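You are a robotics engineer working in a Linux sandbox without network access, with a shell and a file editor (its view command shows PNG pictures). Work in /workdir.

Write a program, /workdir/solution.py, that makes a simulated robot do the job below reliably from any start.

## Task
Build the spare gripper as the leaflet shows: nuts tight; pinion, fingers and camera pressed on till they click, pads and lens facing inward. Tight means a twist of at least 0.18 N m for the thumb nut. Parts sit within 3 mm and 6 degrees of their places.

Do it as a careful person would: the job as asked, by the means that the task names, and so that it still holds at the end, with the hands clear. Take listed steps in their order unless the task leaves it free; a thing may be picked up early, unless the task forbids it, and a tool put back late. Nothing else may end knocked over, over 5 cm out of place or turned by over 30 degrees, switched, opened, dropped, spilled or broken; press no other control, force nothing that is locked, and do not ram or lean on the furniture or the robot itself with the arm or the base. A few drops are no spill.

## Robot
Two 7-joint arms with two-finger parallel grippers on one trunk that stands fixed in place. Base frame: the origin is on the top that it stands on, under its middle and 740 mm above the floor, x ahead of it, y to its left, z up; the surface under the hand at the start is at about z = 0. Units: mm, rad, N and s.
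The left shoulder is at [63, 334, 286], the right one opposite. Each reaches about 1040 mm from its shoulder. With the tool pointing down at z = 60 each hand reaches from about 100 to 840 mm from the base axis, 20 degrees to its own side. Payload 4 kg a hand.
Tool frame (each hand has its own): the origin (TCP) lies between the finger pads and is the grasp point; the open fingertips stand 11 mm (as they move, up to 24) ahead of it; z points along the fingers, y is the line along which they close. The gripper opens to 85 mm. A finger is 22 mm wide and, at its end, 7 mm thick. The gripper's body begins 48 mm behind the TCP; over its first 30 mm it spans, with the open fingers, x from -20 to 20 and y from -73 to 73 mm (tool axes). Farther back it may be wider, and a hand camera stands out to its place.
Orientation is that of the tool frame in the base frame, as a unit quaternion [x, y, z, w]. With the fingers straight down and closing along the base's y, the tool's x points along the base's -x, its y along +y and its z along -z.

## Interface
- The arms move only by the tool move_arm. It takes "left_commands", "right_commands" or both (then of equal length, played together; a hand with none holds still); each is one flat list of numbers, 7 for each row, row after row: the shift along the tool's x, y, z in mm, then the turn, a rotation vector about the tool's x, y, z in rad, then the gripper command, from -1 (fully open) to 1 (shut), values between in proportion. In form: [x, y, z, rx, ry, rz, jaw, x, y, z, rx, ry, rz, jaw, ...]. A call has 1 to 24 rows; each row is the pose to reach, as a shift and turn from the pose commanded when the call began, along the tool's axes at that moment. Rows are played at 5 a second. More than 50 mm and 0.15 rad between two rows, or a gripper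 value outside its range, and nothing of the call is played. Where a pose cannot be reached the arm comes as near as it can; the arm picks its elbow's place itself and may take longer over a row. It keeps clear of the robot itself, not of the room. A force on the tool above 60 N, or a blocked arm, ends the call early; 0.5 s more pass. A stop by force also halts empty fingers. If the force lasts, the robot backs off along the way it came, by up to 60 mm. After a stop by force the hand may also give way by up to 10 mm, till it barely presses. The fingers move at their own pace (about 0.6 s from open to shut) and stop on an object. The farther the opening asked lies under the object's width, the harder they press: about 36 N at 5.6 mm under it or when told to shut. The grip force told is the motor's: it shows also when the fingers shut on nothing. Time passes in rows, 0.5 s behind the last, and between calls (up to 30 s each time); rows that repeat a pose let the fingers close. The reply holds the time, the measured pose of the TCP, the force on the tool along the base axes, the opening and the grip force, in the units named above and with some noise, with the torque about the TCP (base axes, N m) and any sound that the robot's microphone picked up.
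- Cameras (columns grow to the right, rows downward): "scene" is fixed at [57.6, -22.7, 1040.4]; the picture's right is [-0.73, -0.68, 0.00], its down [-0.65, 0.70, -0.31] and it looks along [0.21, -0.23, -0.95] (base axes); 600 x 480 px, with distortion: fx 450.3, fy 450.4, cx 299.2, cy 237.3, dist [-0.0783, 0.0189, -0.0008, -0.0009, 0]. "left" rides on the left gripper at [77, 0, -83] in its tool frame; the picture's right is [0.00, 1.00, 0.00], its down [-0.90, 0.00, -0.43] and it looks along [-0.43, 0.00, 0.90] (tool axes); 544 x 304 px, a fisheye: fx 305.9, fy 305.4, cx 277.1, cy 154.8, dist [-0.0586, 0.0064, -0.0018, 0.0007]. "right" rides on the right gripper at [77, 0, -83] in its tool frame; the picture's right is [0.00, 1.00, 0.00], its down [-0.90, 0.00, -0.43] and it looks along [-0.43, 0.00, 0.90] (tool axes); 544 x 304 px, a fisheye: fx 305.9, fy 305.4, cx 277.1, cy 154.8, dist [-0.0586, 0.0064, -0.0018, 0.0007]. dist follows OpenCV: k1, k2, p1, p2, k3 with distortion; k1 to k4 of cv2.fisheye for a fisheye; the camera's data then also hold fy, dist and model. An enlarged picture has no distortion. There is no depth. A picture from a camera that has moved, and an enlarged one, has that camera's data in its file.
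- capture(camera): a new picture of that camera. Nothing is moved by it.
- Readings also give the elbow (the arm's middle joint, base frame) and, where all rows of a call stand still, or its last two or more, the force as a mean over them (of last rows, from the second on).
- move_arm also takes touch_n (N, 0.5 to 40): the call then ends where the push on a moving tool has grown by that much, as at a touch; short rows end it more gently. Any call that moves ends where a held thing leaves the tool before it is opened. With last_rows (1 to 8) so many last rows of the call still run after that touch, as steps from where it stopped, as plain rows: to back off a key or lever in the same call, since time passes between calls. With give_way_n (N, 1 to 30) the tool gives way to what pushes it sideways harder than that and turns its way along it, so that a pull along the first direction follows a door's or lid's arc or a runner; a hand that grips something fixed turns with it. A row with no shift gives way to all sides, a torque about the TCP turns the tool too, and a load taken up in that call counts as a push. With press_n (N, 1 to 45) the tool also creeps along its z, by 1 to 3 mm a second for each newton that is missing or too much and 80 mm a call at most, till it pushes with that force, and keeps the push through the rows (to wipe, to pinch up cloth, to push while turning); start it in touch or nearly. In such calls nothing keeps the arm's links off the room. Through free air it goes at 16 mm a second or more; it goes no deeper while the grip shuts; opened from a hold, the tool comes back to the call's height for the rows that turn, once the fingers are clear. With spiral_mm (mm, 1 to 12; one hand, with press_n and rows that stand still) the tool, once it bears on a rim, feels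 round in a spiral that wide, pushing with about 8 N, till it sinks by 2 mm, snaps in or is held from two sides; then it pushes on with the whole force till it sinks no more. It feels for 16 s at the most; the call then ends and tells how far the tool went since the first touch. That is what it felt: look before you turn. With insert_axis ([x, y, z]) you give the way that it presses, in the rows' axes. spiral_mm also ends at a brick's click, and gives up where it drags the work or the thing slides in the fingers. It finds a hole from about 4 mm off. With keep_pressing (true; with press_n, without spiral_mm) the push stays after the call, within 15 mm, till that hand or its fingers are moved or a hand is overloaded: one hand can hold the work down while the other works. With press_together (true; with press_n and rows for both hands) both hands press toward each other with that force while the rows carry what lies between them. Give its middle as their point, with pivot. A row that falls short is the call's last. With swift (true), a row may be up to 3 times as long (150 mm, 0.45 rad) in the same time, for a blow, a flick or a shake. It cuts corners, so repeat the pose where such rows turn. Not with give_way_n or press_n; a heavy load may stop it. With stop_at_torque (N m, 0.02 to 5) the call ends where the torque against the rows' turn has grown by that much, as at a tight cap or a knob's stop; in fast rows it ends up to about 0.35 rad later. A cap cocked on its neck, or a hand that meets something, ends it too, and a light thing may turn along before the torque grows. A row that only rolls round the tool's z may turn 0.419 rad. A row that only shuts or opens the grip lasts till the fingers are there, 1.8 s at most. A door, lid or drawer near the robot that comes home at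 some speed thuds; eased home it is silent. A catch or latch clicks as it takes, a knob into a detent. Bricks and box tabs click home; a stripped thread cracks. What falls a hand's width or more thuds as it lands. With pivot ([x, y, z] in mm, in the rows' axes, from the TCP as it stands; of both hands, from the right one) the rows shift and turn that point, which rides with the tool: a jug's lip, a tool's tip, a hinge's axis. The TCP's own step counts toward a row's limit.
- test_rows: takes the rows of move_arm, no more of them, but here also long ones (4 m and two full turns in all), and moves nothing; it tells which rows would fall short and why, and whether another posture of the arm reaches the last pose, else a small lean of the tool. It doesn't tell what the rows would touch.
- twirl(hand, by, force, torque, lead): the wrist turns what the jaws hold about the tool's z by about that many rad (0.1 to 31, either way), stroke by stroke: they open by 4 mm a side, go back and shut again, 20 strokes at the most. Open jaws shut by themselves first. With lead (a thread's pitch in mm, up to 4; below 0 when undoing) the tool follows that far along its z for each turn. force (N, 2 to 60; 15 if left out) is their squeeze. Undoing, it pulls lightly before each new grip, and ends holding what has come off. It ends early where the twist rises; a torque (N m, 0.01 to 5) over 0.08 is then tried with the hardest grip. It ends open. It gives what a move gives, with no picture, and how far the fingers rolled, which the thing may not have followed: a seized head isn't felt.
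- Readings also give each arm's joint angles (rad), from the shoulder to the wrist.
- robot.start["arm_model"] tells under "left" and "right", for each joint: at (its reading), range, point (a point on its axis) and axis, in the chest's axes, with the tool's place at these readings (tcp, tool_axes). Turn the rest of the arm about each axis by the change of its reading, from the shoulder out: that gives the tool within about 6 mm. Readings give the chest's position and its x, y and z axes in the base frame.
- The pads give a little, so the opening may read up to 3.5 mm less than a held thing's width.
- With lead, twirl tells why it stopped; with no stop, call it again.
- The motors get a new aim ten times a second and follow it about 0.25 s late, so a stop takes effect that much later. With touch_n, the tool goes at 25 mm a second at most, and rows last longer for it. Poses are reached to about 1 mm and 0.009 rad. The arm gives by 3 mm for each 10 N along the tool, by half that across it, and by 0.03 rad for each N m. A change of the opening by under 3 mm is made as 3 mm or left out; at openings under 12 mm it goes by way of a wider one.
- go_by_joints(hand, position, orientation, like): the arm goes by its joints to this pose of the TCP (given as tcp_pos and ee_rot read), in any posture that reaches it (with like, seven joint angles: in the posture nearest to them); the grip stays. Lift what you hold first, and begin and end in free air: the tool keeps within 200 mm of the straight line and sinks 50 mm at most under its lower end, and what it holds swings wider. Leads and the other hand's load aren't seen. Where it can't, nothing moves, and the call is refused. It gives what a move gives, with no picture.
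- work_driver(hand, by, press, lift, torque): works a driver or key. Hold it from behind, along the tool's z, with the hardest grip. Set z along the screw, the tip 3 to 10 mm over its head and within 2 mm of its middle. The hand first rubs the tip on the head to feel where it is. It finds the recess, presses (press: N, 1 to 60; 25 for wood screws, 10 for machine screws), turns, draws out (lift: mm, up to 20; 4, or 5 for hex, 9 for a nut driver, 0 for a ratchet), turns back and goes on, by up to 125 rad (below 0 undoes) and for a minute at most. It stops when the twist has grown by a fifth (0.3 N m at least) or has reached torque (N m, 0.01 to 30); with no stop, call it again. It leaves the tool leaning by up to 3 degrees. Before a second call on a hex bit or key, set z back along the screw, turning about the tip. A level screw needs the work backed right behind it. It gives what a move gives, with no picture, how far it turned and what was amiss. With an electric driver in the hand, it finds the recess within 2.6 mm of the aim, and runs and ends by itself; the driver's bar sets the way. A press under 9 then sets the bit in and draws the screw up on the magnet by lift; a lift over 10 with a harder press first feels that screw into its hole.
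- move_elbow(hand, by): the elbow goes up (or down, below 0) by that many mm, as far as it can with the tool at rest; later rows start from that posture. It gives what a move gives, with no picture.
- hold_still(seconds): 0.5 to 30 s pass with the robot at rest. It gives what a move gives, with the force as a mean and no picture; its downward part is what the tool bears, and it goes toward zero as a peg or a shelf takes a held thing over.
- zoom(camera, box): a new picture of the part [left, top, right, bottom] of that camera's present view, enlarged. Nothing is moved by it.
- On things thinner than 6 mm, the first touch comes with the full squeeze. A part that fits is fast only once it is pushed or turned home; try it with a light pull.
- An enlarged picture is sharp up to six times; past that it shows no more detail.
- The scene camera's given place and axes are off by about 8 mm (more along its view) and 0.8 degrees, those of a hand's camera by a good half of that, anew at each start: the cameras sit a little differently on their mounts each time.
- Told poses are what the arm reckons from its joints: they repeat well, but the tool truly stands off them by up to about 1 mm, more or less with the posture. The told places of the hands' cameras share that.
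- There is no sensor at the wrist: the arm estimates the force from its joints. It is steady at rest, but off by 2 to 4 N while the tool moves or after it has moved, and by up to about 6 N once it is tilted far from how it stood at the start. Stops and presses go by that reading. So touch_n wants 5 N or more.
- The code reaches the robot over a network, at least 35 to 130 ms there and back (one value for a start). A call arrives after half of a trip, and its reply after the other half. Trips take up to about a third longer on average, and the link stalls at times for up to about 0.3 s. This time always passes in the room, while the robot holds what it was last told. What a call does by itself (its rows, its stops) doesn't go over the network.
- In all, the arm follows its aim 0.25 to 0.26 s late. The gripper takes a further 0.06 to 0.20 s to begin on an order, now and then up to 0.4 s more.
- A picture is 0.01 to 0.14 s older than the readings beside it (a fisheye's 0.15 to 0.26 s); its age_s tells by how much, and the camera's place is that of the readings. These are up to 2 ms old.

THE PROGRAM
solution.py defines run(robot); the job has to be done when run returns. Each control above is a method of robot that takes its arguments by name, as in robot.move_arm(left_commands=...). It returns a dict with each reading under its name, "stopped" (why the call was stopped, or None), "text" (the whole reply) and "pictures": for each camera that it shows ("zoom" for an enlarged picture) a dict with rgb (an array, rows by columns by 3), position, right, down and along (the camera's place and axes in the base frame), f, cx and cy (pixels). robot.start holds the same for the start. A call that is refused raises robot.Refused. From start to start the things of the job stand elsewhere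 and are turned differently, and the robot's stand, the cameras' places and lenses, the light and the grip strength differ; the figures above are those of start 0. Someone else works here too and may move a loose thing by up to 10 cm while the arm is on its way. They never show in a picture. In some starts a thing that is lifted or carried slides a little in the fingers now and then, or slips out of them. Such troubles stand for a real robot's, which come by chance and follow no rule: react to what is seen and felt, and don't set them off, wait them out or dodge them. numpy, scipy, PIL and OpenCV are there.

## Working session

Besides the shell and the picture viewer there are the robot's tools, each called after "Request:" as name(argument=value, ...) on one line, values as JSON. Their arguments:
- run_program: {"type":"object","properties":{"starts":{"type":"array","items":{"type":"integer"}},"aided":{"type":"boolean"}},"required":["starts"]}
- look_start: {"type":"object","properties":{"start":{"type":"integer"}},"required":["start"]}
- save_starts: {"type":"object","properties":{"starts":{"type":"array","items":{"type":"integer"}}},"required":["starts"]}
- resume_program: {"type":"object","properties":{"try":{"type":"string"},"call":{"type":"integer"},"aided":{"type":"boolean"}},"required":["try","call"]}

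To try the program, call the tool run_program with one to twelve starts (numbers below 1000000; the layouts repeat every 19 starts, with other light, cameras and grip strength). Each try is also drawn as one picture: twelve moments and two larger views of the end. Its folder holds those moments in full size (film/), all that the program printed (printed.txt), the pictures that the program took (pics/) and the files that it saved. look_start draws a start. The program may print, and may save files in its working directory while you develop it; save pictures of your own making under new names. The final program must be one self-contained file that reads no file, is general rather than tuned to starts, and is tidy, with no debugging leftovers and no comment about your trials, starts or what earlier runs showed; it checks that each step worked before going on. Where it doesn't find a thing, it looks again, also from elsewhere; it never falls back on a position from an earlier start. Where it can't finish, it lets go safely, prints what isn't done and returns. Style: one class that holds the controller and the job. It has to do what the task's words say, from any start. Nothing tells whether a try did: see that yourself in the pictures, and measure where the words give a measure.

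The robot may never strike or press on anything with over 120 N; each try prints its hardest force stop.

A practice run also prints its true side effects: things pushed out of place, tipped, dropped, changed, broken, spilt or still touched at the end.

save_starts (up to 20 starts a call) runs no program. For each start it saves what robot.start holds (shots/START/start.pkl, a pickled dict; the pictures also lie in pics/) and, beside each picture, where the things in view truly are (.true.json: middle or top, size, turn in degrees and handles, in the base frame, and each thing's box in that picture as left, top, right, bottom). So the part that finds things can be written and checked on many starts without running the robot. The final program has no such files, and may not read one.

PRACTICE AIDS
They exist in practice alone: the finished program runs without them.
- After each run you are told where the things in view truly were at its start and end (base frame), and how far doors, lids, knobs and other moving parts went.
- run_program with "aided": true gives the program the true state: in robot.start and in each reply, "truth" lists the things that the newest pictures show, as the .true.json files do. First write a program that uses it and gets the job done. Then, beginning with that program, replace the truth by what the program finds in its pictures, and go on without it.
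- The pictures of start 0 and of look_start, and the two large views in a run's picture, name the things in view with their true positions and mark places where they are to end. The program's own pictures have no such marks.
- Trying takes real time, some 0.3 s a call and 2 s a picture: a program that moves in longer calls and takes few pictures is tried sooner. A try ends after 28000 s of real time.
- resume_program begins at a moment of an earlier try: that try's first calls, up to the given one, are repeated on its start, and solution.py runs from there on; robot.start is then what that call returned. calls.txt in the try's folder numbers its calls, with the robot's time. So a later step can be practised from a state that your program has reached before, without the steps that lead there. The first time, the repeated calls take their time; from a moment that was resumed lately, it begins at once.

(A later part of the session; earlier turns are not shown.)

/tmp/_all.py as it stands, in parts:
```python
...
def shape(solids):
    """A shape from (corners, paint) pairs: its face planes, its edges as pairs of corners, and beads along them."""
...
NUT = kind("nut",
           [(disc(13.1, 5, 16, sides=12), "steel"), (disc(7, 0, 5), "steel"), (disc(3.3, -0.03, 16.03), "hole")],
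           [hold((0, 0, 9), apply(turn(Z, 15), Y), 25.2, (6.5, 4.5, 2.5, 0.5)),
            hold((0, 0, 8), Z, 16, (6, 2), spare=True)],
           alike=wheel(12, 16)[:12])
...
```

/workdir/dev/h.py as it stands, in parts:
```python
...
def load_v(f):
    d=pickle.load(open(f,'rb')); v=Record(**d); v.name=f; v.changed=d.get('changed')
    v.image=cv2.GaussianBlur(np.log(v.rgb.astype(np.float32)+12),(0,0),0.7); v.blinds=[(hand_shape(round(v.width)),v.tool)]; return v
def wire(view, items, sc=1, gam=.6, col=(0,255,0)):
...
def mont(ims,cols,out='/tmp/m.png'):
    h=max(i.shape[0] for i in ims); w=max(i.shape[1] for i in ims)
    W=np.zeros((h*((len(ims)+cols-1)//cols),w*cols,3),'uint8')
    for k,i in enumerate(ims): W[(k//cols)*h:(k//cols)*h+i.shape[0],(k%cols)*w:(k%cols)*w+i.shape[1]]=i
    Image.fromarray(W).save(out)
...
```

Request:
run_program(starts=[142,143,144,145,146,147,148,149,150,151,152,153], aided=true)

```text
start 142: the program ran to its end; ended at 2540 s after 1213 calls; force stops 0; side effects: none; picture: runs/043_start142/film.png
truly, at the start (base frame, mm): servo motor middle [256.0, 198.0, 23.0], turned -152.0 degrees; toothed rack middle [457.0, 13.0, 16.0], turned -40.0 degrees; toothed rack middle [155.0, 206.0, 19.0], turned 106.0 degrees; slotted cover middle [422.0, -158.0, 21.0], turned -45.0 degrees; camera bracket middle [401.0, -250.0, 47.0], turned -45.0 degrees; thumb nut middle [91.0, -161.0, 8.0], turned -52.0 degrees; gripper finger middle [339.0, 47.0, 10.0], turned -113.0 degrees; thumb nut middle [98.0, 38.0, 14.0], turned 46.0 degrees; gripper finger middle [545.0, -97.0, 10.0], turned 50.0 degrees; brass pinion middle [-28.0, 87.0, 8.0], turned -69.0 degrees; wrist camera middle [527.0, -279.0, 15.0],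 turned -48.0 degrees; gripper leaflet middle [476.0, 211.0, 133.0], turned -41.0 degrees; gripper housing middle [226.0, -85.0, 47.0], turned -45.0 degrees
truly, at the end (base frame, mm): servo motor middle [217.0, -94.0, 47.0], turned 135.0 degrees; toothed rack middle [211.0, -100.0, 78.0], turned -45.0 degrees; toothed rack middle [223.0, -88.0, 78.0], turned 135.0 degrees; slotted cover middle [217.0, -93.0, 75.0], turned -45.0 degrees; camera bracket middle [259.0, -52.0, 59.0], turned -45.0 degrees; thumb nut middle [165.0, -42.0, 85.0], turned -75.0 degrees; gripper finger middle [193.0, -70.0, 112.0], turned -45.0 degrees; thumb nut middle [269.0, -146.0, 85.0], turned 2.0 degrees; gripper finger middle [241.0, -118.0, 112.0], turned 135.0 degrees; wrist camera middle [257.0, -53.0, 101.0], turned -45.0 degrees; stand leaflet middle [100.0, 665.0, 133.0], turned -45.0 degrees
#239 second rack: the right arm did not come to its posture (stopped: stopped (right hand): the held thing left the tool; the commanded pose is now the measured one)
#337 shove rack True
#352 shove rack True
#367 shove rack True
#367 second rack: the rack cannot be gripped the right way
#390 shove rack True
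#405 shove rack True
#419 shove rack True
#433 shove rack True
#447 shove rack True
#447 second rack: the rack cannot be gripped the right way
#465 shove rack True
#479 shove rack True
#493 shove rack True
#509 shove rack True
#527 shove rack True
#527 second rack: the rack cannot be gripped the right way
#546 shove rack True
#561 shove rack True
#967 first finger: the right arm did not come to its posture (stopped: stopped (right hand): the held thing left the tool; the commanded pose is now the measured one)
#1213 The gripper is built.

start 143: the program ran to its end; ended at 1689 s after 887 calls; force stops 0; side effects: none; picture: runs/043_start143/film.png
truly, at the start (base frame, mm): servo motor middle [256.0, 54.0, 23.0], turned -147.0 degrees; toothed rack middle [24.0, -101.0, 21.0], turned 37.0 degrees; toothed rack middle [133.0, 123.0, 22.0], turned 51.0 degrees; slotted cover middle [434.0, -236.0, 21.0], turned -45.0 degrees; camera bracket middle [401.0, -320.0, 47.0], turned -45.0 degrees; thumb nut middle [-32.0, -197.0, 8.0], turned -104.0 degrees; gripper finger middle [200.0, -263.0, 16.0], turned 4.0 degrees; thumb nut middle [62.0, -242.0, 8.0], turned -139.0 degrees; gripper finger middle [361.0, -367.0, 16.0], turned 89.0 degrees; brass pinion middle [-66.0, -58.0, 5.0], turned 69.0 degrees; wrist camera middle [309.0, -98.0, 21.0], turned -83.0 degrees; gripper leaflet middle [445.0, 88.0, 133.0], turned -42.0 degrees; gripper housing middle [226.0, -156.0, 47.0], turned -45.0 degrees
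truly, at the end (base frame, mm): servo motor middle [218.0, -165.0, 47.0], turned 135.0 degrees; toothed rack middle [223.0, -158.0, 78.0], turned 135.0 degrees; toothed rack middle [211.0, -171.0, 78.0], turned -45.0 degrees; slotted cover middle [218.0, -165.0, 75.0], turned -45.0 degrees; camera bracket middle [260.0, -122.0, 59.0], turned -45.0 degrees; thumb nut middle [269.0, -217.0, 85.0], turned -132.0 degrees; gripper finger middle [193.0, -141.0, 112.0], turned -44.0 degrees; thumb nut middle [165.0, -112.0, 85.0], turned 138.0 degrees; gripper finger middle [241.0, -188.0, 112.0], turned 135.0 degrees; wrist camera middle [258.0, -124.0, 101.0], turned -45.0 degrees; stand leaflet middle [99.0, 594.0, 133.0], turned -45.0 degrees
#168 first rack: the left arm did not come to its posture (stopped: stopped (left hand): the held thing left the tool; the commanded pose is now the measured one)
#314 first nut: the nut did not come up with the hand
#687 second finger: the finger did not come up with the hand
#732 second finger: the left arm did not come to its posture (stopped: stopped (left hand): the held thing left the tool; the commanded pose is now the measured one)
#887 The gripper is built.

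start 144: the program ran to its end; ended at 1648 s after 911 calls; force stops 0; side effects: none; picture: runs/043_start144/film.png
truly, at the start (base frame, mm): servo motor middle [172.0, -207.0, 27.0], turned -147.0 degrees; toothed rack middle [10.0, -216.0, 16.0], turned 132.0 degrees; toothed rack middle [271.0, -222.0, 20.0], turned -173.0 degrees; slotted cover middle [287.0, -710.0, 21.0], turned -90.0 degrees; camera bracket middle [207.0, -760.0, 47.0], turned -90.0 degrees; thumb nut middle [43.0, -435.0, 8.0], turned 123.0 degrees; gripper finger middle [31.0, -557.0, 10.0], turned -90.0 degrees; thumb nut middle [-32.0, -459.0, 8.0], turned 100.0 degrees; gripper finger middle [321.0, -551.0, 15.0], turned 95.0 degrees; brass pinion middle [387.0, -425.0, 5.0], turned 113.0 degrees; wrist camera middle [334.0, -480.0, 19.0], turned 130.0 degrees; stand leaflet middle [641.0, 100.0, 133.0], turned -90.0 degrees; small peg board middle [212.0, -159.0, 79.0], turned 180.0 degrees; hexagon plug middle [251.0, -52.0, 18.0], turned -90.0 degrees; hexagon plug middle [251.0, -112.0, 18.0], turned -90.0 degrees; gripper housing middle [199.0, -520.0, 47.0], turned -90.0 degrees
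truly, at the end (base frame, mm): servo motor middle [187.0, -520.0, 47.0], turned 90.0 degrees; toothed rack middle [179.0, -520.0, 78.0], turned -90.0 degrees; toothed rack middle [195.0, -519.0, 78.0], turned 90.0 degrees; slotted cover middle [188.0, -520.0, 75.0], turned -90.0 degrees; camera bracket middle [247.0, -520.0, 59.0], turned -90.0 degrees; thumb nut middle [187.0, -594.0, 85.0], turned 93.0 degrees; gripper finger middle [187.0, -487.0, 112.0], turned -90.0 degrees; thumb nut middle [187.0, -446.0, 85.0], turned 119.0 degrees; gripper finger middle [187.0, -552.0, 112.0], turned 90.0 degrees; brass pinion middle [187.0, -520.0, 67.0], turned 101.0 degrees; wrist camera middle [245.0, -520.0, 101.0], turned -90.0 degrees; stand gusset middle [262.0, 365.0, 59.0], turned -90.0 degrees; stand gusset middle [152.0, 365.0, 59.0], turned -90.0 degrees; stand upright middle [215.0, 313.0, 13.0], turned -90.0 degrees; stand upright middle [210.0, 254.0, 13.0], turned -90.0 degrees
#724 bracket: the right arm did not come to its posture (stopped: stopped (right hand): the held thing left the tool; the commanded pose is now the measured one)
#785 bracket: the bracket did not come up with the hand
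#815 bracket: the bracket did not come up with the hand
#911 The gripper is built.

start 145: the program ran to its end; ended at 1357 s after 787 calls; force stops 0; side effects: none; picture: runs/043_start145/film.png
truly, at the start (base frame, mm): servo motor middle [399.0, 107.0, 23.0], turned -62.0 degrees; toothed rack middle [124.0, -3.0, 22.0], turned 73.0 degrees; toothed rack middle [223.0, -283.0, 16.0], turned 30.0 degrees; slotted cover middle [460.0, 37.0, 21.0], turned 0.0 degrees; camera bracket middle [510.0, -43.0, 47.0], turned 0.0 degrees; thumb nut middle [23.0, 186.0, 8.0], turned 140.0 degrees; gripper finger middle [601.0, -103.0, 10.0], turned 4.0 degrees; thumb nut middle [20.0, -125.0, 14.0], turned 27.0 degrees; gripper finger middle [325.0, -257.0, 10.0], turned -3.0 degrees; brass pinion middle [-51.0, -106.0, 8.0], turned 35.0 degrees; wrist camera middle [408.0, -249.0, 15.0], turned -168.0 degrees; gripper leaflet middle [406.0, 262.0, 133.0], turned -4.0 degrees; gripper housing middle [270.0, -50.0, 47.0], turned 0.0 degrees
truly, at the end (base frame, mm): toothed rack middle [270.0, -55.0, 78.0], turned -180.0 degrees; toothed rack middle [270.0, -71.0, 78.0], turned 0.0 degrees; slotted cover middle [270.0, -62.0, 75.0], turned 0.0 degrees; camera bracket middle [270.0, -3.0, 59.0], turned 0.0 degrees; thumb nut middle [196.0, -63.0, 85.0], turned 90.0 degrees; gripper finger middle [236.0, -62.0, 112.0], turned 0.0 degrees; thumb nut middle [344.0, -63.0, 85.0], turned 1.0 degrees; gripper finger middle [303.0, -63.0, 112.0], turned -180.0 degrees; wrist camera middle [270.0, -5.0, 101.0], turned 0.0 degrees; gripper leaflet middle [406.0, 262.0, 133.0], turned -4.0 degrees
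#542 first finger: the right arm did not come to its posture (stopped: stopped (right hand): the held thing left the tool; the commanded pose is now the measured one)
#787 The gripper is built.

start 146: the program ran to its end; ended at 1362 s after 767 calls; force stops 0; side effects: none; picture: runs/043_start146/film.png
truly, at the start (base frame, mm): servo motor middle [145.0, 149.0, 29.0], turned -123.0 degrees; toothed rack middle [305.0, 50.0, 16.0], turned -61.0 degrees; toothed rack middle [53.0, -136.0, 16.0], turned -76.0 degrees; slotted cover middle [422.0, -158.0, 21.0], turned -45.0 degrees; camera bracket middle [401.0, -250.0, 47.0], turned -45.0 degrees; thumb nut middle [-7.0, -178.0, 8.0], turned -104.0 degrees; gripper finger middle [338.0, -197.0, 16.0], turned 82.0 degrees; thumb nut middle [67.0, 47.0, 14.0], turned -15.0 degrees; gripper finger middle [190.0, -281.0, 10.0], turned 42.0 degrees; brass pinion middle [104.0, 7.0, 11.0], turned 81.0 degrees; wrist camera middle [266.0, -339.0, 15.0], turned 134.0 degrees; gripper leaflet middle [527.0, 116.0, 133.0], turned -52.0 degrees; gripper housing middle [226.0, -85.0, 47.0], turned -45.0 degrees
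truly, at the end (base frame, mm): servo motor middle [217.0, -94.0, 47.0], turned -45.0 degrees; toothed rack middle [211.0, -100.0, 78.0], turned -45.0 degrees; toothed rack middle [223.0, -89.0, 78.0], turned 135.0 degrees; slotted cover middle [217.0, -94.0, 75.0], turned -45.0 degrees; camera bracket middle [260.0, -52.0, 59.0], turned -45.0 degrees; thumb nut middle [269.0, -146.0, 85.0], turned -131.0 degrees; gripper finger middle [241.0, -118.0, 112.0], turned 135.0 degrees; thumb nut middle [165.0, -42.0, 85.0], turned -42.0 degrees; gripper finger middle [193.0, -70.0, 112.0], turned -45.0 degrees; wrist camera middle [258.0, -54.0, 101.0], turned -45.0 degrees; stand leaflet middle [100.0, 665.0, 133.0], turned -45.0 degrees
#162 first rack: the jaws did not close on the rack as planned
#767 The gripper is built.

start 147: the program ran to its end; ended at 1325 s after 755 calls; force stops 0; side effects: none; picture: runs/043_start147/film.png
truly, at the start (base frame, mm): servo motor middle [466.0, -159.0, 23.0], turned -30.0 degrees; toothed rack middle [452.0, 55.0, 16.0], turned -4.0 degrees; toothed rack middle [443.0, 207.0, 16.0], turned -65.0 degrees; slotted cover middle [313.0, -260.0, 21.0], turned -90.0 degrees; camera bracket middle [257.0, -310.0, 47.0], turned -90.0 degrees; thumb nut middle [401.0, -43.0, 8.0], turned 89.0 degrees; gripper finger middle [200.0, -392.0, 10.0], turned -164.0 degrees; thumb nut middle [57.0, 123.0, 8.0], turned 83.0 degrees; gripper finger middle [147.0, -149.0, 15.0], turned 14.0 degrees; brass pinion middle [77.0, -70.0, 5.0], turned -143.0 degrees; wrist camera middle [226.0, -250.0, 21.0], turned 56.0 degrees; gripper leaflet middle [617.0, -129.0, 133.0], turned -90.0 degrees; gripper housing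 middle [249.0, -70.0, 47.0], turned -90.0 degrees
truly, at the end (base frame, mm): servo motor middle [237.0, -70.0, 47.0], turned -90.0 degrees; toothed rack middle [229.0, -70.0, 78.0], turned -90.0 degrees; slotted cover middle [237.0, -71.0, 75.0], turned -90.0 degrees; camera bracket middle [297.0, -70.0, 59.0], turned -90.0 degrees; thumb nut middle [237.0, -144.0, 85.0], turned 63.0 degrees; gripper finger middle [237.0, -104.0, 112.0], turned 90.0 degrees; thumb nut middle [237.0, 4.0, 85.0], turned 63.0 degrees; gripper finger middle [237.0, -37.0, 112.0], turned -90.0 degrees; wrist camera middle [295.0, -70.0, 101.0], turned -90.0 degrees; small peg board middle [262.0, 291.0, 79.0], turned 180.0 degrees; stand foot middle [246.0, 550.0, 21.0], turned -90.0 degrees; hexagon plug middle [211.0, 398.0, 18.0], turned -90.0 degrees; hexagon plug middle [301.0, 398.0, 18.0], turned -90.0 degrees; hexagon plug middle [211.0, 338.0, 18.0], turned -90.0 degrees; hexagon plug middle [301.0, 338.0, 18.0], turned -90.0 degrees
#755 The gripper is built.

start 148: the program ran to its end; ended at 1627 s after 901 calls; force stops 0; side effects: none; picture: runs/043_start148/film.png
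truly, at the start (base frame, mm): servo motor middle [70.0, 196.0, 29.0], turned -50.0 degrees; toothed rack middle [168.0, 185.0, 20.0], turned -128.0 degrees; toothed rack middle [160.0, -202.0, 20.0], turned 74.0 degrees; slotted cover middle [417.0, -178.0, 21.0], turned -46.0 degrees; camera bracket middle [401.0, -250.0, 47.0], turned -45.0 degrees; thumb nut middle [120.0, 56.0, 14.0], turned -141.0 degrees; gripper finger middle [272.0, 81.0, 13.0], turned 166.0 degrees; thumb nut middle [56.0, 93.0, 14.0], turned 142.0 degrees; gripper finger middle [196.0, 71.0, 16.0], turned -168.0 degrees; brass pinion middle [12.0, 125.0, 8.0], turned -118.0 degrees; wrist camera middle [494.0, -304.0, 15.0], turned -36.0 degrees; gripper leaflet middle [544.0, 127.0, 133.0], turned -37.0 degrees
truly, at the end (base frame, mm): servo motor middle [217.0, -94.0, 47.0], turned -45.0 degrees; toothed rack middle [224.0, -88.0, 78.0], turned 135.0 degrees; toothed rack middle [211.0, -100.0, 78.0], turned -45.0 degrees; slotted cover middle [218.0, -94.0, 75.0], turned -45.0 degrees; camera bracket middle [259.0, -52.0, 59.0], turned -45.0 degrees; thumb nut middle [269.0, -146.0, 85.0], turned -166.0 degrees; gripper finger middle [193.0, -70.0, 112.0], turned -45.0 degrees; thumb nut middle [165.0, -42.0, 85.0], turned 103.0 degrees; gripper finger middle [242.0, -118.0, 112.0], turned 135.0 degrees; brass pinion middle [217.0, -94.0, 67.0], turned -106.0 degrees; wrist camera middle [257.0, -53.0, 101.0], turned -45.0 degrees; stand leaflet middle [100.0, 665.0, 133.0], turned -45.0 degrees
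#591 first finger: the jaws did not close on the finger as planned
#806 camera: the right arm did not come to its posture (stopped: stopped (right hand): the held thing left the tool; the commanded pose is now the measured one)
#901 The gripper is built.

start 149: the program ran to its end; ended at 1269 s after 763 calls; force stops 0; side effects: none; picture: runs/043_start149/film.png
truly, at the start (base frame, mm): servo motor middle [440.0, -65.0, 23.0], turned 64.0 degrees; toothed rack middle [254.0, 111.0, 22.0], turned 64.0 degrees; toothed rack middle [438.0, 151.0, 16.0], turned -132.0 degrees; slotted cover middle [337.0, -260.0, 21.0], turned -90.0 degrees; camera bracket middle [257.0, -310.0, 47.0], turned -90.0 degrees; thumb nut middle [122.0, 13.0, 8.0], turned -18.0 degrees; gripper finger middle [132.0, -129.0, 14.0], turned -63.0 degrees; thumb nut middle [408.0, 274.0, 8.0], turned -81.0 degrees; gripper finger middle [211.0, -257.0, 16.0], turned 70.0 degrees; brass pinion middle [472.0, 49.0, 5.0], turned -170.0 degrees; wrist camera middle [173.0, -434.0, 15.0], turned -165.0 degrees; gripper leaflet middle [625.0, -18.0, 133.0], turned -89.0 degrees; gripper housing middle [249.0, -70.0, 47.0], turned -90.0 degrees
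truly, at the end (base frame, mm): servo motor middle [237.0, -69.0, 47.0], turned 90.0 degrees; toothed rack middle [229.0, -69.0, 78.0], turned -90.0 degrees; toothed rack middle [245.0, -71.0, 78.0], turned 90.0 degrees; slotted cover middle [236.0, -70.0, 75.0], turned -90.0 degrees; camera bracket middle [297.0, -70.0, 59.0], turned -90.0 degrees; thumb nut middle [237.0, -144.0, 85.0], turned -59.0 degrees; gripper finger middle [237.0, -36.0, 112.0], turned -90.0 degrees; thumb nut middle [237.0, 4.0, 85.0], turned -120.0 degrees; gripper finger middle [237.0, -104.0, 112.0], turned 90.0 degrees; wrist camera middle [294.0, -70.0, 101.0], turned -89.0 degrees; small peg board middle [262.0, 291.0, 79.0], turned 180.0 degrees; stand foot middle [246.0, 550.0, 21.0], turned -90.0 degrees; hexagon plug middle [211.0, 398.0, 18.0], turned -90.0 degrees; hexagon plug middle [301.0, 398.0, 18.0], turned -90.0 degrees; hexagon plug middle [211.0, 338.0, 18.0], turned -90.0 degrees; hexagon plug middle [301.0, 338.0, 18.0], turned -90.0 degrees
#763 The gripper is built.

start 150: the program ran to its end; ended at 4651 s after 2120 calls; force stops 0; side effects: none; picture: runs/043_start150/film.png
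truly, at the start (base frame, mm): servo motor middle [254.0, 83.0, 23.0], turned 162.0 degrees; toothed rack middle [154.0, 119.0, 19.0], turned -12.0 degrees; toothed rack middle [66.0, 179.0, 22.0], turned 13.0 degrees; slotted cover middle [351.0, -176.0, 21.0], turned -49.0 degrees; camera bracket middle [330.0, -250.0, 47.0], turned -45.0 degrees; thumb nut middle [88.0, 79.0, 14.0], turned 133.0 degrees; gripper finger middle [422.0, -60.0, 10.0], turned -173.0 degrees; thumb nut middle [-125.0, -22.0, 8.0], turned 145.0 degrees; gripper finger middle [203.0, 2.0, 16.0], turned -152.0 degrees; brass pinion middle [-51.0, 136.0, 7.0], turned -68.0 degrees; wrist camera middle [198.0, -252.0, 21.0], turned -86.0 degrees; gripper leaflet middle [519.0, 134.0, 133.0], turned -41.0 degrees; gripper housing middle [155.0, -85.0, 47.0], turned -45.0 degrees
truly, at the end (base frame, mm): servo motor middle [146.0, -93.0, 47.0], turned 135.0 degrees; toothed rack middle [141.0, -99.0, 78.0], turned -45.0 degrees; toothed rack middle [152.0, -87.0, 78.0], turned 135.0 degrees; slotted cover middle [146.0, -94.0, 75.0], turned -45.0 degrees; camera bracket middle [330.0, -250.0, 47.0], turned -45.0 degrees; thumb nut middle [32.0, 119.0, 14.0], turned 112.0 degrees; gripper finger middle [422.0, -60.0, 10.0], turned -173.0 degrees; thumb nut middle [199.0, -146.0, 85.0], turned -113.0 degrees; gripper finger middle [203.0, 2.0, 16.0], turned -152.0 degrees; wrist camera middle [198.0, -252.0, 21.0], turned -86.0 degrees; stand foot middle [-286.0, 351.0, 21.0], turned -45.0 degrees; stand leaflet middle [29.0, 665.0, 133.0], turned -45.0 degrees; stand upright middle [-385.0, 469.0, 13.0], turned -45.0 degrees
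#282 first nut: the left arm did not come to its posture (stopped: stopped (left hand): the held thing left the tool; the commanded pose is now the measured one)
#316 first nut: the jaws did not close on the nut as planned
#518 first nut: the nut turns without getting tight
#692 first nut: the nut turns without getting tight
#866 first nut: the nut turns without getting tight
#1040 first nut: the nut turns without getting tight
#1214 first nut: the nut turns without getting tight
#1388 first nut: the nut turns without getting tight
#1562 first nut: the nut turns without getting tight
#1763 first nut: the nut turns without getting tight
#1941 first nut: the nut turns without getting tight
#2113 first nut: the nut turns without getting tight
#2120 Not done: first nut, second nut, first finger, second finger, bracket, camera

start 151: the program ran to its end; ended at 1321 s after 750 calls; force stops 0; side effects: none; picture: runs/043_start151/film.png
truly, at the start (base frame, mm): servo motor middle [62.0, -83.0, 27.0], turned 169.0 degrees; toothed rack middle [110.0, 167.0, 22.0], turned 145.0 degrees; toothed rack middle [251.0, 167.0, 16.0], turned -9.0 degrees; slotted cover middle [422.0, -158.0, 21.0], turned -45.0 degrees; camera bracket middle [401.0, -250.0, 47.0], turned -45.0 degrees; thumb nut middle [303.0, 94.0, 8.0], turned -115.0 degrees; gripper finger middle [305.0, -1.0, 16.0], turned 110.0 degrees; thumb nut middle [74.0, 75.0, 14.0], turned -174.0 degrees; gripper finger middle [159.0, 53.0, 16.0], turned -22.0 degrees; brass pinion middle [158.0, -159.0, 10.0], turned -121.0 degrees; wrist camera middle [183.0, -302.0, 15.0], turned 152.0 degrees; gripper leaflet middle [428.0, 273.0, 133.0], turned -53.0 degrees
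truly, at the end (base frame, mm): servo motor middle [217.0, -94.0, 47.0], turned 135.0 degrees; toothed rack middle [210.0, -99.0, 78.0], turned -45.0 degrees; slotted cover middle [217.0, -93.0, 75.0], turned -45.0 degrees; camera bracket middle [259.0, -52.0, 59.0], turned -45.0 degrees; thumb nut middle [269.0, -146.0, 85.0], turned -133.0 degrees; gripper finger middle [241.0, -118.0, 112.0], turned 135.0 degrees; thumb nut middle [164.0, -42.0, 85.0], turned 168.0 degrees; gripper finger middle [192.0, -70.0, 112.0], turned -45.0 degrees; wrist camera middle [257.0, -54.0, 101.0], turned -45.0 degrees; stand leaflet middle [99.0, 665.0, 133.0], turned -45.0 degrees
#750 The gripper is built.

start 152: the program ran to its end; ended at 3300 s after 1468 calls; force stops 0; side effects: none; picture: runs/043_start152/film.png
truly, at the start (base frame, mm): servo motor middle [138.0, -155.0, 26.0], turned -90.0 degrees; toothed rack middle [440.0, -404.0, 16.0], turned -98.0 degrees; toothed rack middle [387.0, -90.0, 20.0], turned 56.0 degrees; slotted cover middle [337.0, -360.0, 21.0], turned -90.0 degrees; camera bracket middle [257.0, -410.0, 47.0], turned -90.0 degrees; thumb nut middle [101.0, 81.0, 8.0], turned -44.0 degrees; gripper finger middle [191.0, -482.0, 13.0], turned -150.0 degrees; thumb nut middle [69.0, -137.0, 8.0], turned -160.0 degrees; gripper finger middle [265.0, -324.0, 16.0], turned 143.0 degrees; brass pinion middle [378.0, 61.0, 9.0], turned 134.0 degrees; wrist camera middle [424.0, -261.0, 15.0], turned -161.0 degrees; gripper leaflet middle [586.0, -92.0, 133.0], turned -97.0 degrees; small peg board middle [262.0, 191.0, 79.0], turned 180.0 degrees; gripper housing middle [249.0, -170.0, 47.0], turned -90.0 degrees
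truly, at the end (base frame, mm): servo motor middle [237.0, -170.0, 47.0], turned -90.0 degrees; toothed rack middle [440.0, -404.0, 16.0], turned -98.0 degrees; toothed rack middle [387.0, -90.0, 20.0], turned 56.0 degrees; slotted cover middle [337.0, -360.0, 21.0], turned -90.0 degrees; camera bracket middle [257.0, -410.0, 47.0], turned -90.0 degrees; thumb nut middle [101.0, 81.0, 8.0], turned -44.0 degrees; gripper finger middle [191.0, -482.0, 13.0], turned -150.0 degrees; thumb nut middle [69.0, -137.0, 8.0], turned -160.0 degrees; gripper finger middle [265.0, -324.0, 16.0], turned 143.0 degrees; brass pinion middle [284.0, -138.0, 23.0], turned 84.0 degrees; wrist camera middle [424.0, -261.0, 15.0], turned -161.0 degrees; stand foot middle [246.0, 450.0, 21.0], turned -90.0 degrees; small peg board middle [262.0, 191.0, 79.0], turned 180.0 degrees; hexagon plug middle [301.0, 298.0, 18.0], turned -90.0 degrees; hexagon plug middle [301.0, 238.0, 18.0], turned -90.0 degrees; hexagon plug middle [211.0, 298.0, 18.0], turned -90.0 degrees
#112 pinion: the left arm did not come to its posture (stopped: stopped (left hand): the held thing left the tool; the commanded pose is now the measured one)
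#223 pinion: no pinion was found
#349 pinion: no pinion was found
#475 pinion: no pinion was found
#599 pinion: no pinion was found
#721 pinion: no pinion was found
#846 pinion: no pinion was found
#964 pinion: no pinion was found
#1094 pinion: no pinion was found
#1216 pinion: no pinion was found
#1343 pinion: no pinion was found
#1463 pinion: no pinion was found
#1468 Not done: pinion, first rack, second rack, cover, first nut, second nut, first finger, second finger, bracket, camera

start 153: the program ran to its end; ended at 1487 s after 831 calls; force stops 0; side effects: none; picture: runs/043_start153/film.png
truly, at the start (base frame, mm): servo motor middle [459.0, 106.0, 23.0], turned 30.0 degrees; toothed rack middle [406.0, -91.0, 20.0], turned -168.0 degrees; toothed rack middle [153.0, 181.0, 22.0], turned 135.0 degrees; slotted cover middle [337.0, -260.0, 21.0], turned -90.0 degrees; camera bracket middle [257.0, -310.0, 47.0], turned -90.0 degrees; thumb nut middle [418.0, 213.0, 8.0], turned -100.0 degrees; gripper finger middle [127.0, -128.0, 10.0], turned 131.0 degrees; thumb nut middle [275.0, 229.0, 8.0], turned -124.0 degrees; gripper finger middle [470.0, -200.0, 10.0], turned -169.0 degrees; brass pinion middle [363.0, 92.0, 11.0], turned 161.0 degrees; wrist camera middle [261.0, -240.0, 21.0], turned -129.0 degrees; gripper leaflet middle [650.0, -180.0, 133.0], turned -98.0 degrees; gripper housing middle [249.0, -70.0, 47.0], turned -90.0 degrees
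truly, at the end (base frame, mm): servo motor middle [237.0, -69.0, 47.0], turned 90.0 degrees; toothed rack middle [229.0, -69.0, 78.0], turned -89.0 degrees; slotted cover middle [238.0, -71.0, 75.0], turned -90.0 degrees; camera bracket middle [297.0, -70.0, 59.0], turned -90.0 degrees; thumb nut middle [237.0, -144.0, 85.0], turned -113.0 degrees; gripper finger middle [237.0, -36.0, 112.0], turned -89.0 degrees; thumb nut middle [237.0, 4.0, 85.0], turned -167.0 degrees; gripper finger middle [238.0, -104.0, 112.0], turned 90.0 degrees; wrist camera middle [295.0, -70.0, 101.0], turned -90.0 degrees; small peg board middle [262.0, 295.0, 79.0], turned -180.0 degrees; stand foot middle [246.0, 550.0, 21.0], turned -90.0 degrees; hexagon plug middle [211.0, 398.0, 18.0], turned -90.0 degrees; hexagon plug middle [301.0, 398.0, 18.0], turned -90.0 degrees; hexagon plug middle [211.0, 338.0, 18.0], turned -90.0 degrees; hexagon plug middle [301.0, 338.0, 18.0], turned -90.0 degrees
#586 second finger: the right arm did not come to its posture (stopped: stopped (right hand): the held thing left the tool; the commanded pose is now the measured one)
#656 second finger: the left arm did not come to its posture (stopped: stopped (left hand): the held thing left the tool; the commanded pose is now the measured one)
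#831 The gripper is built.
```

```bash
cd /workdir; grep -n -E "=====|TROUBLE|LOCATED|plan |load |CHECK|strokes|left \[" runs/043_start150/log.txt | sed -n '/first nut/,$p' | head -50 | cut -c1-200; awk '/#335 /,/#385 /' runs/043_start150/log.txt | cut -c1-250
```

```text
282:===== first nut 428.40
295:LOCATED nut [-241.53 -141.46    8.63] tilt 0 TRUE [-1.4 -0.  -0.1] tilt 0
296:plan 5.73 left leans 22.49 22.51 w 25.20 gc 0.80 hov 72 to [74.1  0.  83. ] cpu 2.01
310:load 72 True share 0.74 [ 0.08  0.03  0.07 -0.15 -0.08 -0.06] TRUE [-1.3 -0.5 -0.3] tilt 0
319:SWING left [0.328, -0.278, -1.25, 2.426, -0.415, 0.77, 2.32] [0.337, -0.108, -0.381, 2.295, -0.108, 0.906, -0.12] [0.808, -0.529, 1.107, 1.555, 0.487, 1.81, -0.684]
320:TROUBLE first nut: the left arm did not come to its posture (stopped: stopped (left hand): the held thing left the tool; the commanded pose is now the measured one)
349:LOCATED nut [-162.7    79.69   14.35] tilt 0 TRUE [-0.6  0.5  0.1] tilt 0
350:plan 1.48 right leans 0.16 0.03 w 25.20 gc 0.00 hov 130 to [74.1  0.  83. ] cpu 1.61
363:TROUBLE first nut: the jaws did not close on the nut as planned
385:LOCATED nut [-313.65   34.26    2.57] tilt 0 TRUE [-0.8 -0.2  5.8] tilt 180
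386:plan 3.36 right leans 15.11 15.00 w 25.20 gc 0.82 hov 75 to [74.1  0.  83. ] cpu 0.31
398:load 91 True share 0.65 [ 0.09  0.    0.13 -0.09  0.16 -0.05] TRUE [-0.9 -1.   5.3] tilt 180
404:load 93 True share 0.68 [ 0.02  0.03 -0.02  0.08  0.07 -0.13] TRUE [-0.9 -0.6  5.2] tilt 180
408:left [ 0.41 -0.3  -2.65]
411:strokes right 0.01 85 cpu 4.15
576:TROUBLE first nut: the nut turns without getting tight
587:CHECK 96 first nut [-0.42  0.61 -4.14] tilt 0.3 share 0.85 clicked False TRUE [-1.  -1.2  4.6] tilt 180
588:strokes right 0.03 85 cpu 3.40
753:TROUBLE first nut: the nut turns without getting tight
764:CHECK 99 first nut [-0.37  0.42 -4.13] tilt 0.5 share 0.92 clicked False TRUE [-1.6 -0.6  4.6] tilt 180
765:strokes right 0.02 85 cpu 4.35
930:TROUBLE first nut: the nut turns without getting tight
941:CHECK 102 first nut [-0.15  0.39 -3.99] tilt 0.2 share 0.87 clicked False TRUE [-0.9 -0.7  4.6] tilt 180
942:strokes right 0.02 85 cpu 5.16
1107:TROUBLE first nut: the nut turns without getting tight
1118:CHECK 105 first nut [0.57 1.48 0.73] tilt 0.3 share 0.67 clicked False TRUE [-2.6 -1.2  0.1] tilt 180
1119:strokes right 0.04 85 cpu 4.76
1284:TROUBLE first nut: the nut turns without getting tight
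1295:CHECK 108 first nut [ 0.59  0.21 -3.81] tilt 0.2 share 0.89 clicked False TRUE [-1.1  0.1  4.3] tilt 180
1296:strokes right 0.02 85 cpu 5.31
1461:TROUBLE first nut: the nut turns without getting tight
1472:CHECK 111 first nut [ 0.04 -0.29 -3.89] tilt 0.2 share 0.88 clicked False TRUE [-1.4  0.   4.4] tilt 180
1473:strokes left 0.01 85 cpu 7.09
1638:TROUBLE first nut: the nut turns without getting tight
1649:CHECK 114 first nut None tilt 0.2 share 0.46 clicked False TRUE [-0.4  1.   4.4] tilt 180
1658:LOCATED nut [74.01 -0.42 81.11] tilt 0 TRUE [0.2 0.1 4.1] tilt 180
1659:plan 1.15 left leans 0.23 0.04 w 25.20 gc 0.50 hov 55 to [74.1  0.  83. ] cpu 1.27
1670:load 120 True share 0.83 [ 0.06  0.02  0.06 -0.1   0.01  0.07] TRUE [-0.   0.2  4.6] tilt 180
1675:load 122 True share 0.83 [ 0.02  0.   -0.02  0.02 -0.04 -0.04] TRUE [ 0.2 -0.   4.9] tilt 179
1679:left [-0.2   0.08 -2.9 ]
1682:strokes left 0.02 85 cpu 4.25
1847:TROUBLE first nut: the nut turns without getting tight
1858:CHECK 125 first nut [-0.4  -1.09 -2.86] tilt 0.3 share 0.93 clicked False TRUE [ 0.  -0.6  2.7] tilt 180
1859:strokes left 0.02 85 cpu 3.91
2028:TROUBLE first nut: the nut turns without getting tight
2039:CHECK 128 first nut [ 0.55  1.14 -2.82] tilt 0.9 share 0.86 clicked False TRUE [-1.  -0.1  2.9] tilt 180
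2040:strokes left 0.03 85 cpu 4.26
2203:TROUBLE first nut: the nut turns without getting tight
2205:===== clearing the hands 4632.50
2215:TROUBLE Not done: first nut, second nut, first finger, second finger, bracket, camera
  #335 616.80 test_ r  [-307.77   36.78  101.02] lean 15 F [5.0, 1.1, 0.7] M [-0.2, 0.5, 0.21] w 36.80 g 0.10  every row is in reach
  #336 617.80 move_ r  [-307.34   35.64   81.02] lean 15 F [2.0, -0.9, 1.9] M [0.06, 0.03, 0.21] w 36.80 g 0.10  
fit 90 nut share 0.83 len 144 change [-0.04  0.86  0.1   0.06  0.02 -0.01]
  #338 618.70 move_ r  [-309.18   36.21   81.22] lean 15 F [3.8, -0.6, 0.4] M [0.06, 0.29, 0.3] w 36.80 g 0.00  
  #339 621.90 move_ r {'touch_n': 10} [-308.81   36.4    25.92] lean 15 F [3.8, 0.0, 0.8] M [-0.07, 0.35, 0.28] w 36.80 g 0.20  
  #340 622.80 move_ r  [-308.88   36.47   26.22] lean 15 F [3.3, 0.1, 1.5] M [-0.09, 0.27, 0.29] w 25.30 g 26.20  
  #341 624.20 move_ r {'touch_n': 18} [-309.1    36.26   46.32] lean 15 F [3.9, 1.3, -2.9] M [-0.3, 0.37, 0.08] w 25.30 g 25.30  
  #342 625.80 move_ r  [-307.84   36.01  101.52] lean 15 F [3.6, 0.5, -0.7] M [-0.21, 0.42, 0.13] w 25.30 g 25.80  
load 91 True share 0.65 [ 0.09  0.    0.13 -0.09  0.16 -0.05] TRUE [-0.9 -1.   5.3] tilt 180
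  #344 629.20 go_by r  [-18.16  66.65 180.45] lean 12 F [1.6, 1.6, -0.7] M [-0.42, 0.12, 0.12] w 25.30 g 25.60 [ 0.96  0.18 -0.01  2.15 -0.3   0.8  -1.24] 
  #345 631.00 go_by r  [ 80.02   2.2  170.  ] lean 15 F [2.3, 1.0, -0.7] M [-0.26, 0.35, 0.18] w 25.30 g 25.40 [ 0.62  0.12  0.04  2.3  -0.31  0.87 -0.89] 
  #346 631.00 test_ r  [ 80.02   2.2  170.  ] lean 15 F [2.3, 1.0, -0.7] M [-0.26, 0.35, 0.18] w 25.30 g 25.40  every row is in reach
  #347 632.10 hold_ r {'seconds': 0.5} [ 79.88   1.77 169.7 ] lean 15 F [2.5, 2.9, 1.1] M [-0.49, 0.31, 0.2] w 25.30 g 25.40  
fit 92 housing share 0.74 len 868 change [-0.28  1.    0.07  0.02 -0.01 -0.05]
load 93 True share 0.68 [ 0.02  0.03 -0.02  0.08  0.07 -0.13] TRUE [-0.9 -0.6  5.2] tilt 180
  #350 632.10 test_ r  [ 79.76   1.6  170.14] lean 15 F [2.5, 2.9, 1.1] M [-0.49, 0.31, 0.2] w 25.30 g 25.40  every row is in reach
  #351 634.50 move_ r  [ 79.9    0.89 123.34] lean 15 F [2.0, -0.7, 2.9] M [0.05, 0.08, 0.13] w 25.30 g 25.70  
  #352 635.70 move_ r {'touch_n': 6} [ 80.11   1.24 111.74] lean 15 F [2.4, -0.6, 0.6] M [-0.01, 0.31, 0.29] w 25.30 g 26.40  
left [ 0.41 -0.3  -2.65]
  #353 637.20 move_ r  [ 80.18   1.17 111.74] lean 15 F [2.9, 0.1, 1.3] M [-0.05, 0.28, 0.33] w 33.60 g 0.10  
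  #354 638.30 move_ r  [ 79.76   1.03 170.14] lean 15 F [2.9, 2.0, 1.2] M [-0.46, 0.29, 0.14] w 33.60 g 0.00  
strokes right 0.01 85 cpu 4.15
  #355 645.60 go_by r  [ 73.97   0.3  158.34] lean 0 F [2.6, -0.6, -0.2] M [-0.01, 0.18, -0.01] w 33.60 g 0.10 [ 0.82  0.07 -0.1   2.36  0.01  0.71 -1.73] 
  #356 646.40 move_ r  [ 74.04   0.23 158.44] lean 0 F [2.7, -0.5, -0.1] M [-0.01, 0.18, -0.02] w 33.60 g 0.10  
  #357 646.40 test_ r  [ 74.04   0.23 158.44] lean 0 F [2.7, -0.5, -0.1] M [-0.01, 0.18, -0.02] w 33.60 g 0.10  every row is in reach
fit 94 housing share 0.77 len 638 change [-0.61  0.86  0.26  0.01 -0.01  0.01]
  #359 647.50 move_ r  [ 73.72  -0.22 127.95] lean 0 F [2.4, 0.5, 1.0] M [-0.13, 0.32, 0.03] w 33.60 g 0.10  
  #360 649.10 move_ r {'touch_n': 10} [ 74.15  -0.36 104.25] lean 0 F [3.4, -0.1, 0.7] M [-0.03, 0.37, 0.05] w 33.60 g 0.00  
  #361 649.10 test_ r  [ 74.15  -0.36 104.25] lean 0 F [3.4, -0.1, 0.7] M [-0.03, 0.37, 0.05] w 33.60 g 0.00  every row is in reach
  #362 649.10 test_ r  [ 74.15  -0.36 104.25] lean 0 F [3.4, -0.1, 0.7] M [-0.03, 0.37, 0.05] w 33.60 g 0.00  every row is in reach
  #363 652.00 move_ r  [ 73.86  -0.78 103.95] lean 0 F [1.7, 0.0, -2.0] M [0.01, 0.11, -0.02] w 33.60 g 0.10  
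  #364 653.10 move_ r  [ 74.29  -0.36 105.25] lean 0 F [1.0, -2.4, 1.0] M [0.0, 0.36, -0.08] w 26.00 g 25.90  
  #365 658.00 move_ r {'stop_at_torque': 0.35} [ 74.57   0.07 104.45] lean 0 F [3.9, -0.6, 0.6] M [-0.03, 0.34, -0.11] w 25.50 g 25.80  
  #366 659.00 move_ r {'stop_at_torque': 0.35} [ 74.36  -0.   104.35] lean 0 F [3.5, -2.5, 3.3] M [-0.12, 0.18, 0.04] w 25.30 g 25.60  
  #367 659.90 move_ r {'stop_at_torque': 0.35} [ 74.64   0.14 104.35] lean 0 F [2.7, -1.5, 2.3] M [0.01, 0.34, 0.1] w 25.30 g 25.60  
  #368 660.90 move_ r  [ 74.01  -0.5  102.95] lean 0 F [2.7, -1.2, -0.2] M [0.07, 0.28, 0.08] w 32.40 g 0.10  
  #369 665.80 move_ r  [ 74.29  -0.36 103.85] lean 0 F [0.7, -0.4, 0.0] M [-0.04, 0.04, -0.01] w 32.40 g 0.10  
  #370 667.00 move_ r  [ 74.36  -0.43 104.75] lean 0 F [3.0, -3.1, -0.9] M [0.3, 0.27, -0.06] w 25.50 g 26.00  
  #371 671.80 move_ r {'stop_at_torque': 0.35} [ 74.71  -0.07 104.15] lean 0 F [1.3, -2.6, 4.4] M [0.14, 0.24, 0.08] w 25.50 g 25.40  
  #372 672.70 move_ r {'stop_at_torque': 0.35} [ 74.5   -0.29 104.05] lean 0 F [3.4, -0.5, 4.0] M [-0.07, 0.45, 0.01] w 25.50 g 25.60  
  #373 673.70 move_ r {'stop_at_torque': 0.35} [ 74.71  -0.07 104.05] lean 0 F [3.0, -0.6, 6.0] M [-0.06, 0.24, 0.05] w 25.50 g 25.70  
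  #374 675.60 move_ r  [ 74.71  -0.07 103.95] lean 0 F [3.2, 0.2, 2.0] M [-0.05, 0.29, 0.04] w 31.50 g 0.10  
  #375 680.50 move_ r  [ 73.65  -0.01 103.85] lean 0 F [4.5, 0.0, 2.1] M [-0.17, 0.53, -0.06] w 31.50 g 0.10  
  #376 681.70 move_ r  [ 73.93  -0.01 103.75] lean 0 F [5.0, -2.3, -0.5] M [0.15, 0.39, 0.01] w 26.00 g 26.00  
  #377 686.00 move_ r {'stop_at_torque': 0.35} [ 75.07  -1.13 103.95] lean 0 F [4.8, -3.2, 3.5] M [-0.18, 0.47, -0.01] w 26.00 g 26.00  
  #378 687.00 move_ r {'stop_at_torque': 0.35} [ 74.93  -1.13 103.95] lean 0 F [3.2, -2.8, 3.4] M [-0.06, 0.48, 0.09] w 26.00 g 25.70  
  #379 688.00 move_ r {'stop_at_torque': 0.35} [ 74.72  -1.2  103.95] lean 0 F [4.2, -5.6, 3.6] M [0.15, 0.54, -0.08] w 26.00 g 26.10  
  #380 689.30 move_ r  [ 74.79  -1.13 103.95] lean 0 F [4.7, -2.1, -0.4] M [0.19, 0.52, -0.08] w 32.00 g 0.10  
  #381 694.30 move_ r  [ 73.79  -0.29 103.95] lean 0 F [3.3, 1.1, -0.8] M [-0.23, 0.27, 0.0] w 32.00 g 0.00  
  #382 695.50 move_ r  [ 74.01  -0.5  103.85] lean 0 F [3.6, 0.3, -0.8] M [-0.33, 0.27, -0.01] w 25.30 g 25.90  
  #383 699.80 move_ r {'stop_at_torque': 0.35} [ 74.78  -0.71 103.85] lean 0 F [1.9, -4.3, 3.9] M [-0.07, 0.21, 0.02] w 25.30 g 26.00  
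  #384 700.80 move_ r {'stop_at_torque': 0.35} [ 74.71  -0.64 103.85] lean 0 F [3.6, -4.4, 5.0] M [-0.02, 0.44, -0.04] w 25.30 g 26.40  
  #385 701.80 move_ r {'stop_at_torque': 0.35} [ 74.85  -0.64 103.85] lean 0 F [3.0, -4.7, 4.7] M [-0.01, 0.44, -0.01] w 25.30 g 25.90  
```

```bash
cd /workdir; export OMP_NUM_THREADS=1 OPENBLAS_NUM_THREADS=1; sed -n 364,385p runs/043_start150/log.txt | grep -v "^  #" | cut -c1-200; grep -v "^  #" runs/043_start152/log.txt | sed -n '/===== pinion/,$p' | head -40 | cut -c1-200; ls runs/043_start152/*changed.v | head -3; ls runs/043_start150/f08*
```

```text
SAVED trouble316 call 316
ident 82 [-314.   35.   10.] ['nut'] nut 0.86/97 nut 0.73/90 TRUE [-0.9 -0.4  5.8] tilt 180 cpu 1.53
fit 83 nut share 0.73 len 397 change [ 0.02 -0.5   0.59  0.02 -0.16  0.16]
fit 84 nut share 0.73 len 397 change [-0.01 -0.01 -0.01  0.01  0.05  0.  ]
fit 85 nut share 0.73 len 397 change [ 0.01  0.01 -0.01 -0.01 -0.05  0.  ]
ident 86 [-314.   35.   10.] ['nut'] nut 0.89/150 nut 0.74/130 TRUE [-0.8 -0.2  5.8] tilt 180 cpu 1.79
fit 87 nut share 0.74 len 541 change [ 0.13 -0.67  0.62  0.02 -0.19  0.14]
fit 88 nut share 0.74 len 546 change [ 0.01  0.01 -0.01  0.01 -0.03 -0.01]
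fit 89 nut share 0.74 len 546 change [-0.01 -0.01 -0.01 -0.01  0.03 -0.01]
LOCATED nut [-313.65   34.26    2.57] tilt 0 TRUE [-0.8 -0.2  5.8] tilt 180
===== pinion 167.00
ident 27 [-232.  141.    8.] ['pinion'] pinion 0.95/229 pinion 0.42/-49 TRUE [-0.2  0.3  0.2] tilt 20 cpu 2.18
fit 28 pinion share 0.94 len 507 change [-0.6  -1.1   1.61  0.06 -0.11  0.05]
LOCATED pinion [-230.33  141.32    9.61] tilt 20 TRUE [-0.2  0.3  0.2] tilt 20
plan 1.23 left leans 20.08 0.08 w 26 gc 0.10 hov 75 to [ 0.14 -0.25 62.4 ] cpu 1.33
fit 29 pinion share 0.94 len 242 change [-0.07  0.3   0.05  0.01  0.    0.05]
load 30 True share 0.86 [ 0.17 -0.03  0.27 -0.68 -0.03  0.62] TRUE [ 0.1 -0.  -0.2] tilt 20
DEV 28 [1.23 0.67 0.   1.45 0.   1.02 0.02] [1.42 2.4 ] room 43 40
STOPPED 112 go_by_joints stopped (left hand): the held thing left the tool; the commanded pose is now the measured one
SWING left [1.168, 0.677, -0.026, 1.45, 0.009, 1.037, -0.002] [1.228, 0.671, 0.0, 1.449, 0.0, 1.02, 0.024] [0.661, -0.391, 1.183, 1.555, 0.361, 1.731, -0.496]
TROUBLE pinion: the left arm did not come to its posture (stopped: stopped (left hand): the held thing left the tool; the commanded pose is now the measured one)
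SAVED trouble112 call 112
SEARCH pinion
SAVED search114 call 114
changed 31
changed 32
ident 33 [-35.  47.  18.] ['pinion'] pinion 0.35/-60 pinion 0.30/-85 TRUE [ 1.1  3.4 -8.1] tilt 180 cpu 0.80
SEARCHED lacking
survey 34 10 parts
survey 35 10 parts
survey 36 10 parts
survey 37 10 parts
survey 38 10 parts
survey 39 10 parts
survey 40 10 parts
survey 41 10 parts
survey 42 10 parts
survey 43 10 parts
survey 44 10 parts
survey 45 10 parts
survey 46 10 parts
survey 47 10 parts
survey 48 10 parts
survey 49 10 parts
survey 50 10 parts
survey 51 10 parts
survey 52 10 parts
survey 53 10 parts
survey 54 10 parts
survey 55 10 parts
runs/043_start152/f031_changed.v
runs/043_start152/f032_changed.v
runs/043_start152/f060_changed.v
runs/043_start150/f080_0_nut.jpg
runs/043_start150/f080_0_nut.v
runs/043_start150/f080_1_nut.jpg
runs/043_start150/f080_1_nut.v
runs/043_start150/f081_0_nut.jpg
runs/043_start150/f081_0_nut.v
runs/043_start150/f082_0_ident.jpg
runs/043_start150/f082_0_ident.v
runs/043_start150/f082_1_ident.jpg
runs/043_start150/f082_1_ident.v
runs/043_start150/f083_0_nut.jpg
runs/043_start150/f083_0_nut.v
runs/043_start150/f083_1_nut.jpg
runs/043_start150/f083_1_nut.v
runs/043_start150/f084_0_nut.jpg
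runs/043_start150/f084_0_nut.v
runs/043_start150/f084_1_nut.jpg
runs/043_start150/f084_1_nut.v
runs/043_start150/f085_0_nut.jpg
runs/043_start150/f085_0_nut.v
runs/043_start150/f085_1_nut.jpg
runs/043_start150/f085_1_nut.v
runs/043_start150/f086_0_ident.jpg
runs/043_start150/f086_0_ident.v
runs/043_start150/f086_1_ident.jpg
runs/043_start150/f086_1_ident.v
runs/043_start150/f086_2_ident.jpg
runs/043_start150/f086_2_ident.v
runs/043_start150/f087_0_nut.jpg
runs/043_start150/f087_0_nut.v
runs/043_start150/f087_1_nut.jpg
runs/043_start150/f087_1_nut.v
runs/043_start150/f087_2_nut.jpg
runs/043_start150/f087_2_nut.v
runs/043_start150/f088_0_nut.jpg
runs/043_start150/f088_0_nut.v
runs/043_start150/f088_1_nut.jpg
runs/043_start150/f088_1_nut.v
runs/043_start150/f088_2_nut.jpg
runs/043_start150/f088_2_nut.v
runs/043_start150/f089_0_nut.jpg
runs/043_start150/f089_0_nut.v
runs/043_start150/f089_1_nut.jpg
runs/043_start150/f089_1_nut.v
runs/043_start150/f089_2_nut.jpg
runs/043_start150/f089_2_nut.v
```

```bash
cd /workdir; export OMP_NUM_THREADS=1 OPENBLAS_NUM_THREADS=1; cat > /tmp/t20.py <<'E'
exec(open('/workdir/dev/h.py').read())
ims=[]
for run,ns in (('043_start152',(31,32)),):
    for n in ns:
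        v=load_v('/workdir/runs/%s/f%03d_changed.v'%(run,n))
        im=wire(v,[],sc=400/v.size[0]); ims.append(im)
        m=cv2.resize(v.changed,im.shape[1::-1]); im2=im.copy(); im2[m>.5,0]=255; ims.append(im2)
for k in range(3):
    v=load_v('/workdir/runs/043_start150/f086_%d_ident.v'%k); ims.append(wire(v,[(NUT.look,v.fit)],sc=400/v.size[0]))
mont(ims,4)
E
python /tmp/t20.py; grep -E "^ident" runs/043_start152/log.txt | grep pinion | cut -c1-170 | head -20
```

```text
ident 10 [-228.  141.   15.] ['pinion'] pinion 0.86/104 pinion 0.46/-9 TRUE [ 0.2 -1.   1.8] tilt 20 cpu 0.79
ident 27 [-232.  141.    8.] ['pinion'] pinion 0.95/229 pinion 0.42/-49 TRUE [-0.2  0.3  0.2] tilt 20 cpu 2.18
ident 33 [-35.  47.  18.] ['pinion'] pinion 0.35/-60 pinion 0.30/-85 TRUE [ 1.1  3.4 -8.1] tilt 180 cpu 0.80
ident 62 [-36.  48.  18.] ['pinion'] pinion 0.42/-30 pinion 0.38/-44 TRUE [  2.8   5.3 -12.3] tilt 180 cpu 0.83
ident 100 [-36.  47.  18.] ['pinion'] pinion 0.39/-50 pinion 0.31/-81 TRUE [  2.6   5.7 -12.5] tilt 180 cpu 0.79
ident 138 [-36.  48.  18.] ['pinion'] pinion 0.39/-52 pinion 0.31/-90 TRUE [  3.1   6.6 -14.4] tilt 180 cpu 0.71
ident 176 [-36.  48.  18.] ['pinion'] pinion 0.38/-43 pinion 0.39/-53 TRUE [ 0.4  2.  -6.5] tilt 180 cpu 0.71
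ident 214 [-36.  48.  18.] ['pinion'] pinion 0.41/-36 pinion 0.37/-45 TRUE [  2.8   5.9 -13.2] tilt 180 cpu 0.75
ident 252 [-36.  47.  18.] ['pinion'] pinion 0.34/-53 pinion 0.34/-58 TRUE [ 0.8  3.  -1.9] tilt 180 cpu 0.68
ident 290 [-36.  48.  18.] ['pinion'] pinion 0.39/-54 pinion 0.34/-63 TRUE [  3.    6.8 -13.5] tilt 180 cpu 0.73
ident 328 [-36.  47.  18.] ['pinion'] pinion 0.44/-24 pinion 0.37/-46 TRUE [  3.    6.7 -13.2] tilt 180 cpu 0.78
ident 366 [-36.  48.  18.] ['pinion'] pinion 0.43/-26 pinion 0.35/-55 TRUE [  2.8   6.  -12.9] tilt 180 cpu 0.79
ident 404 [-36.  47.  18.] ['pinion'] pinion 0.36/-50 pinion 0.33/-67 TRUE [ 0.9  2.1 -7.1] tilt 180 cpu 0.79
```

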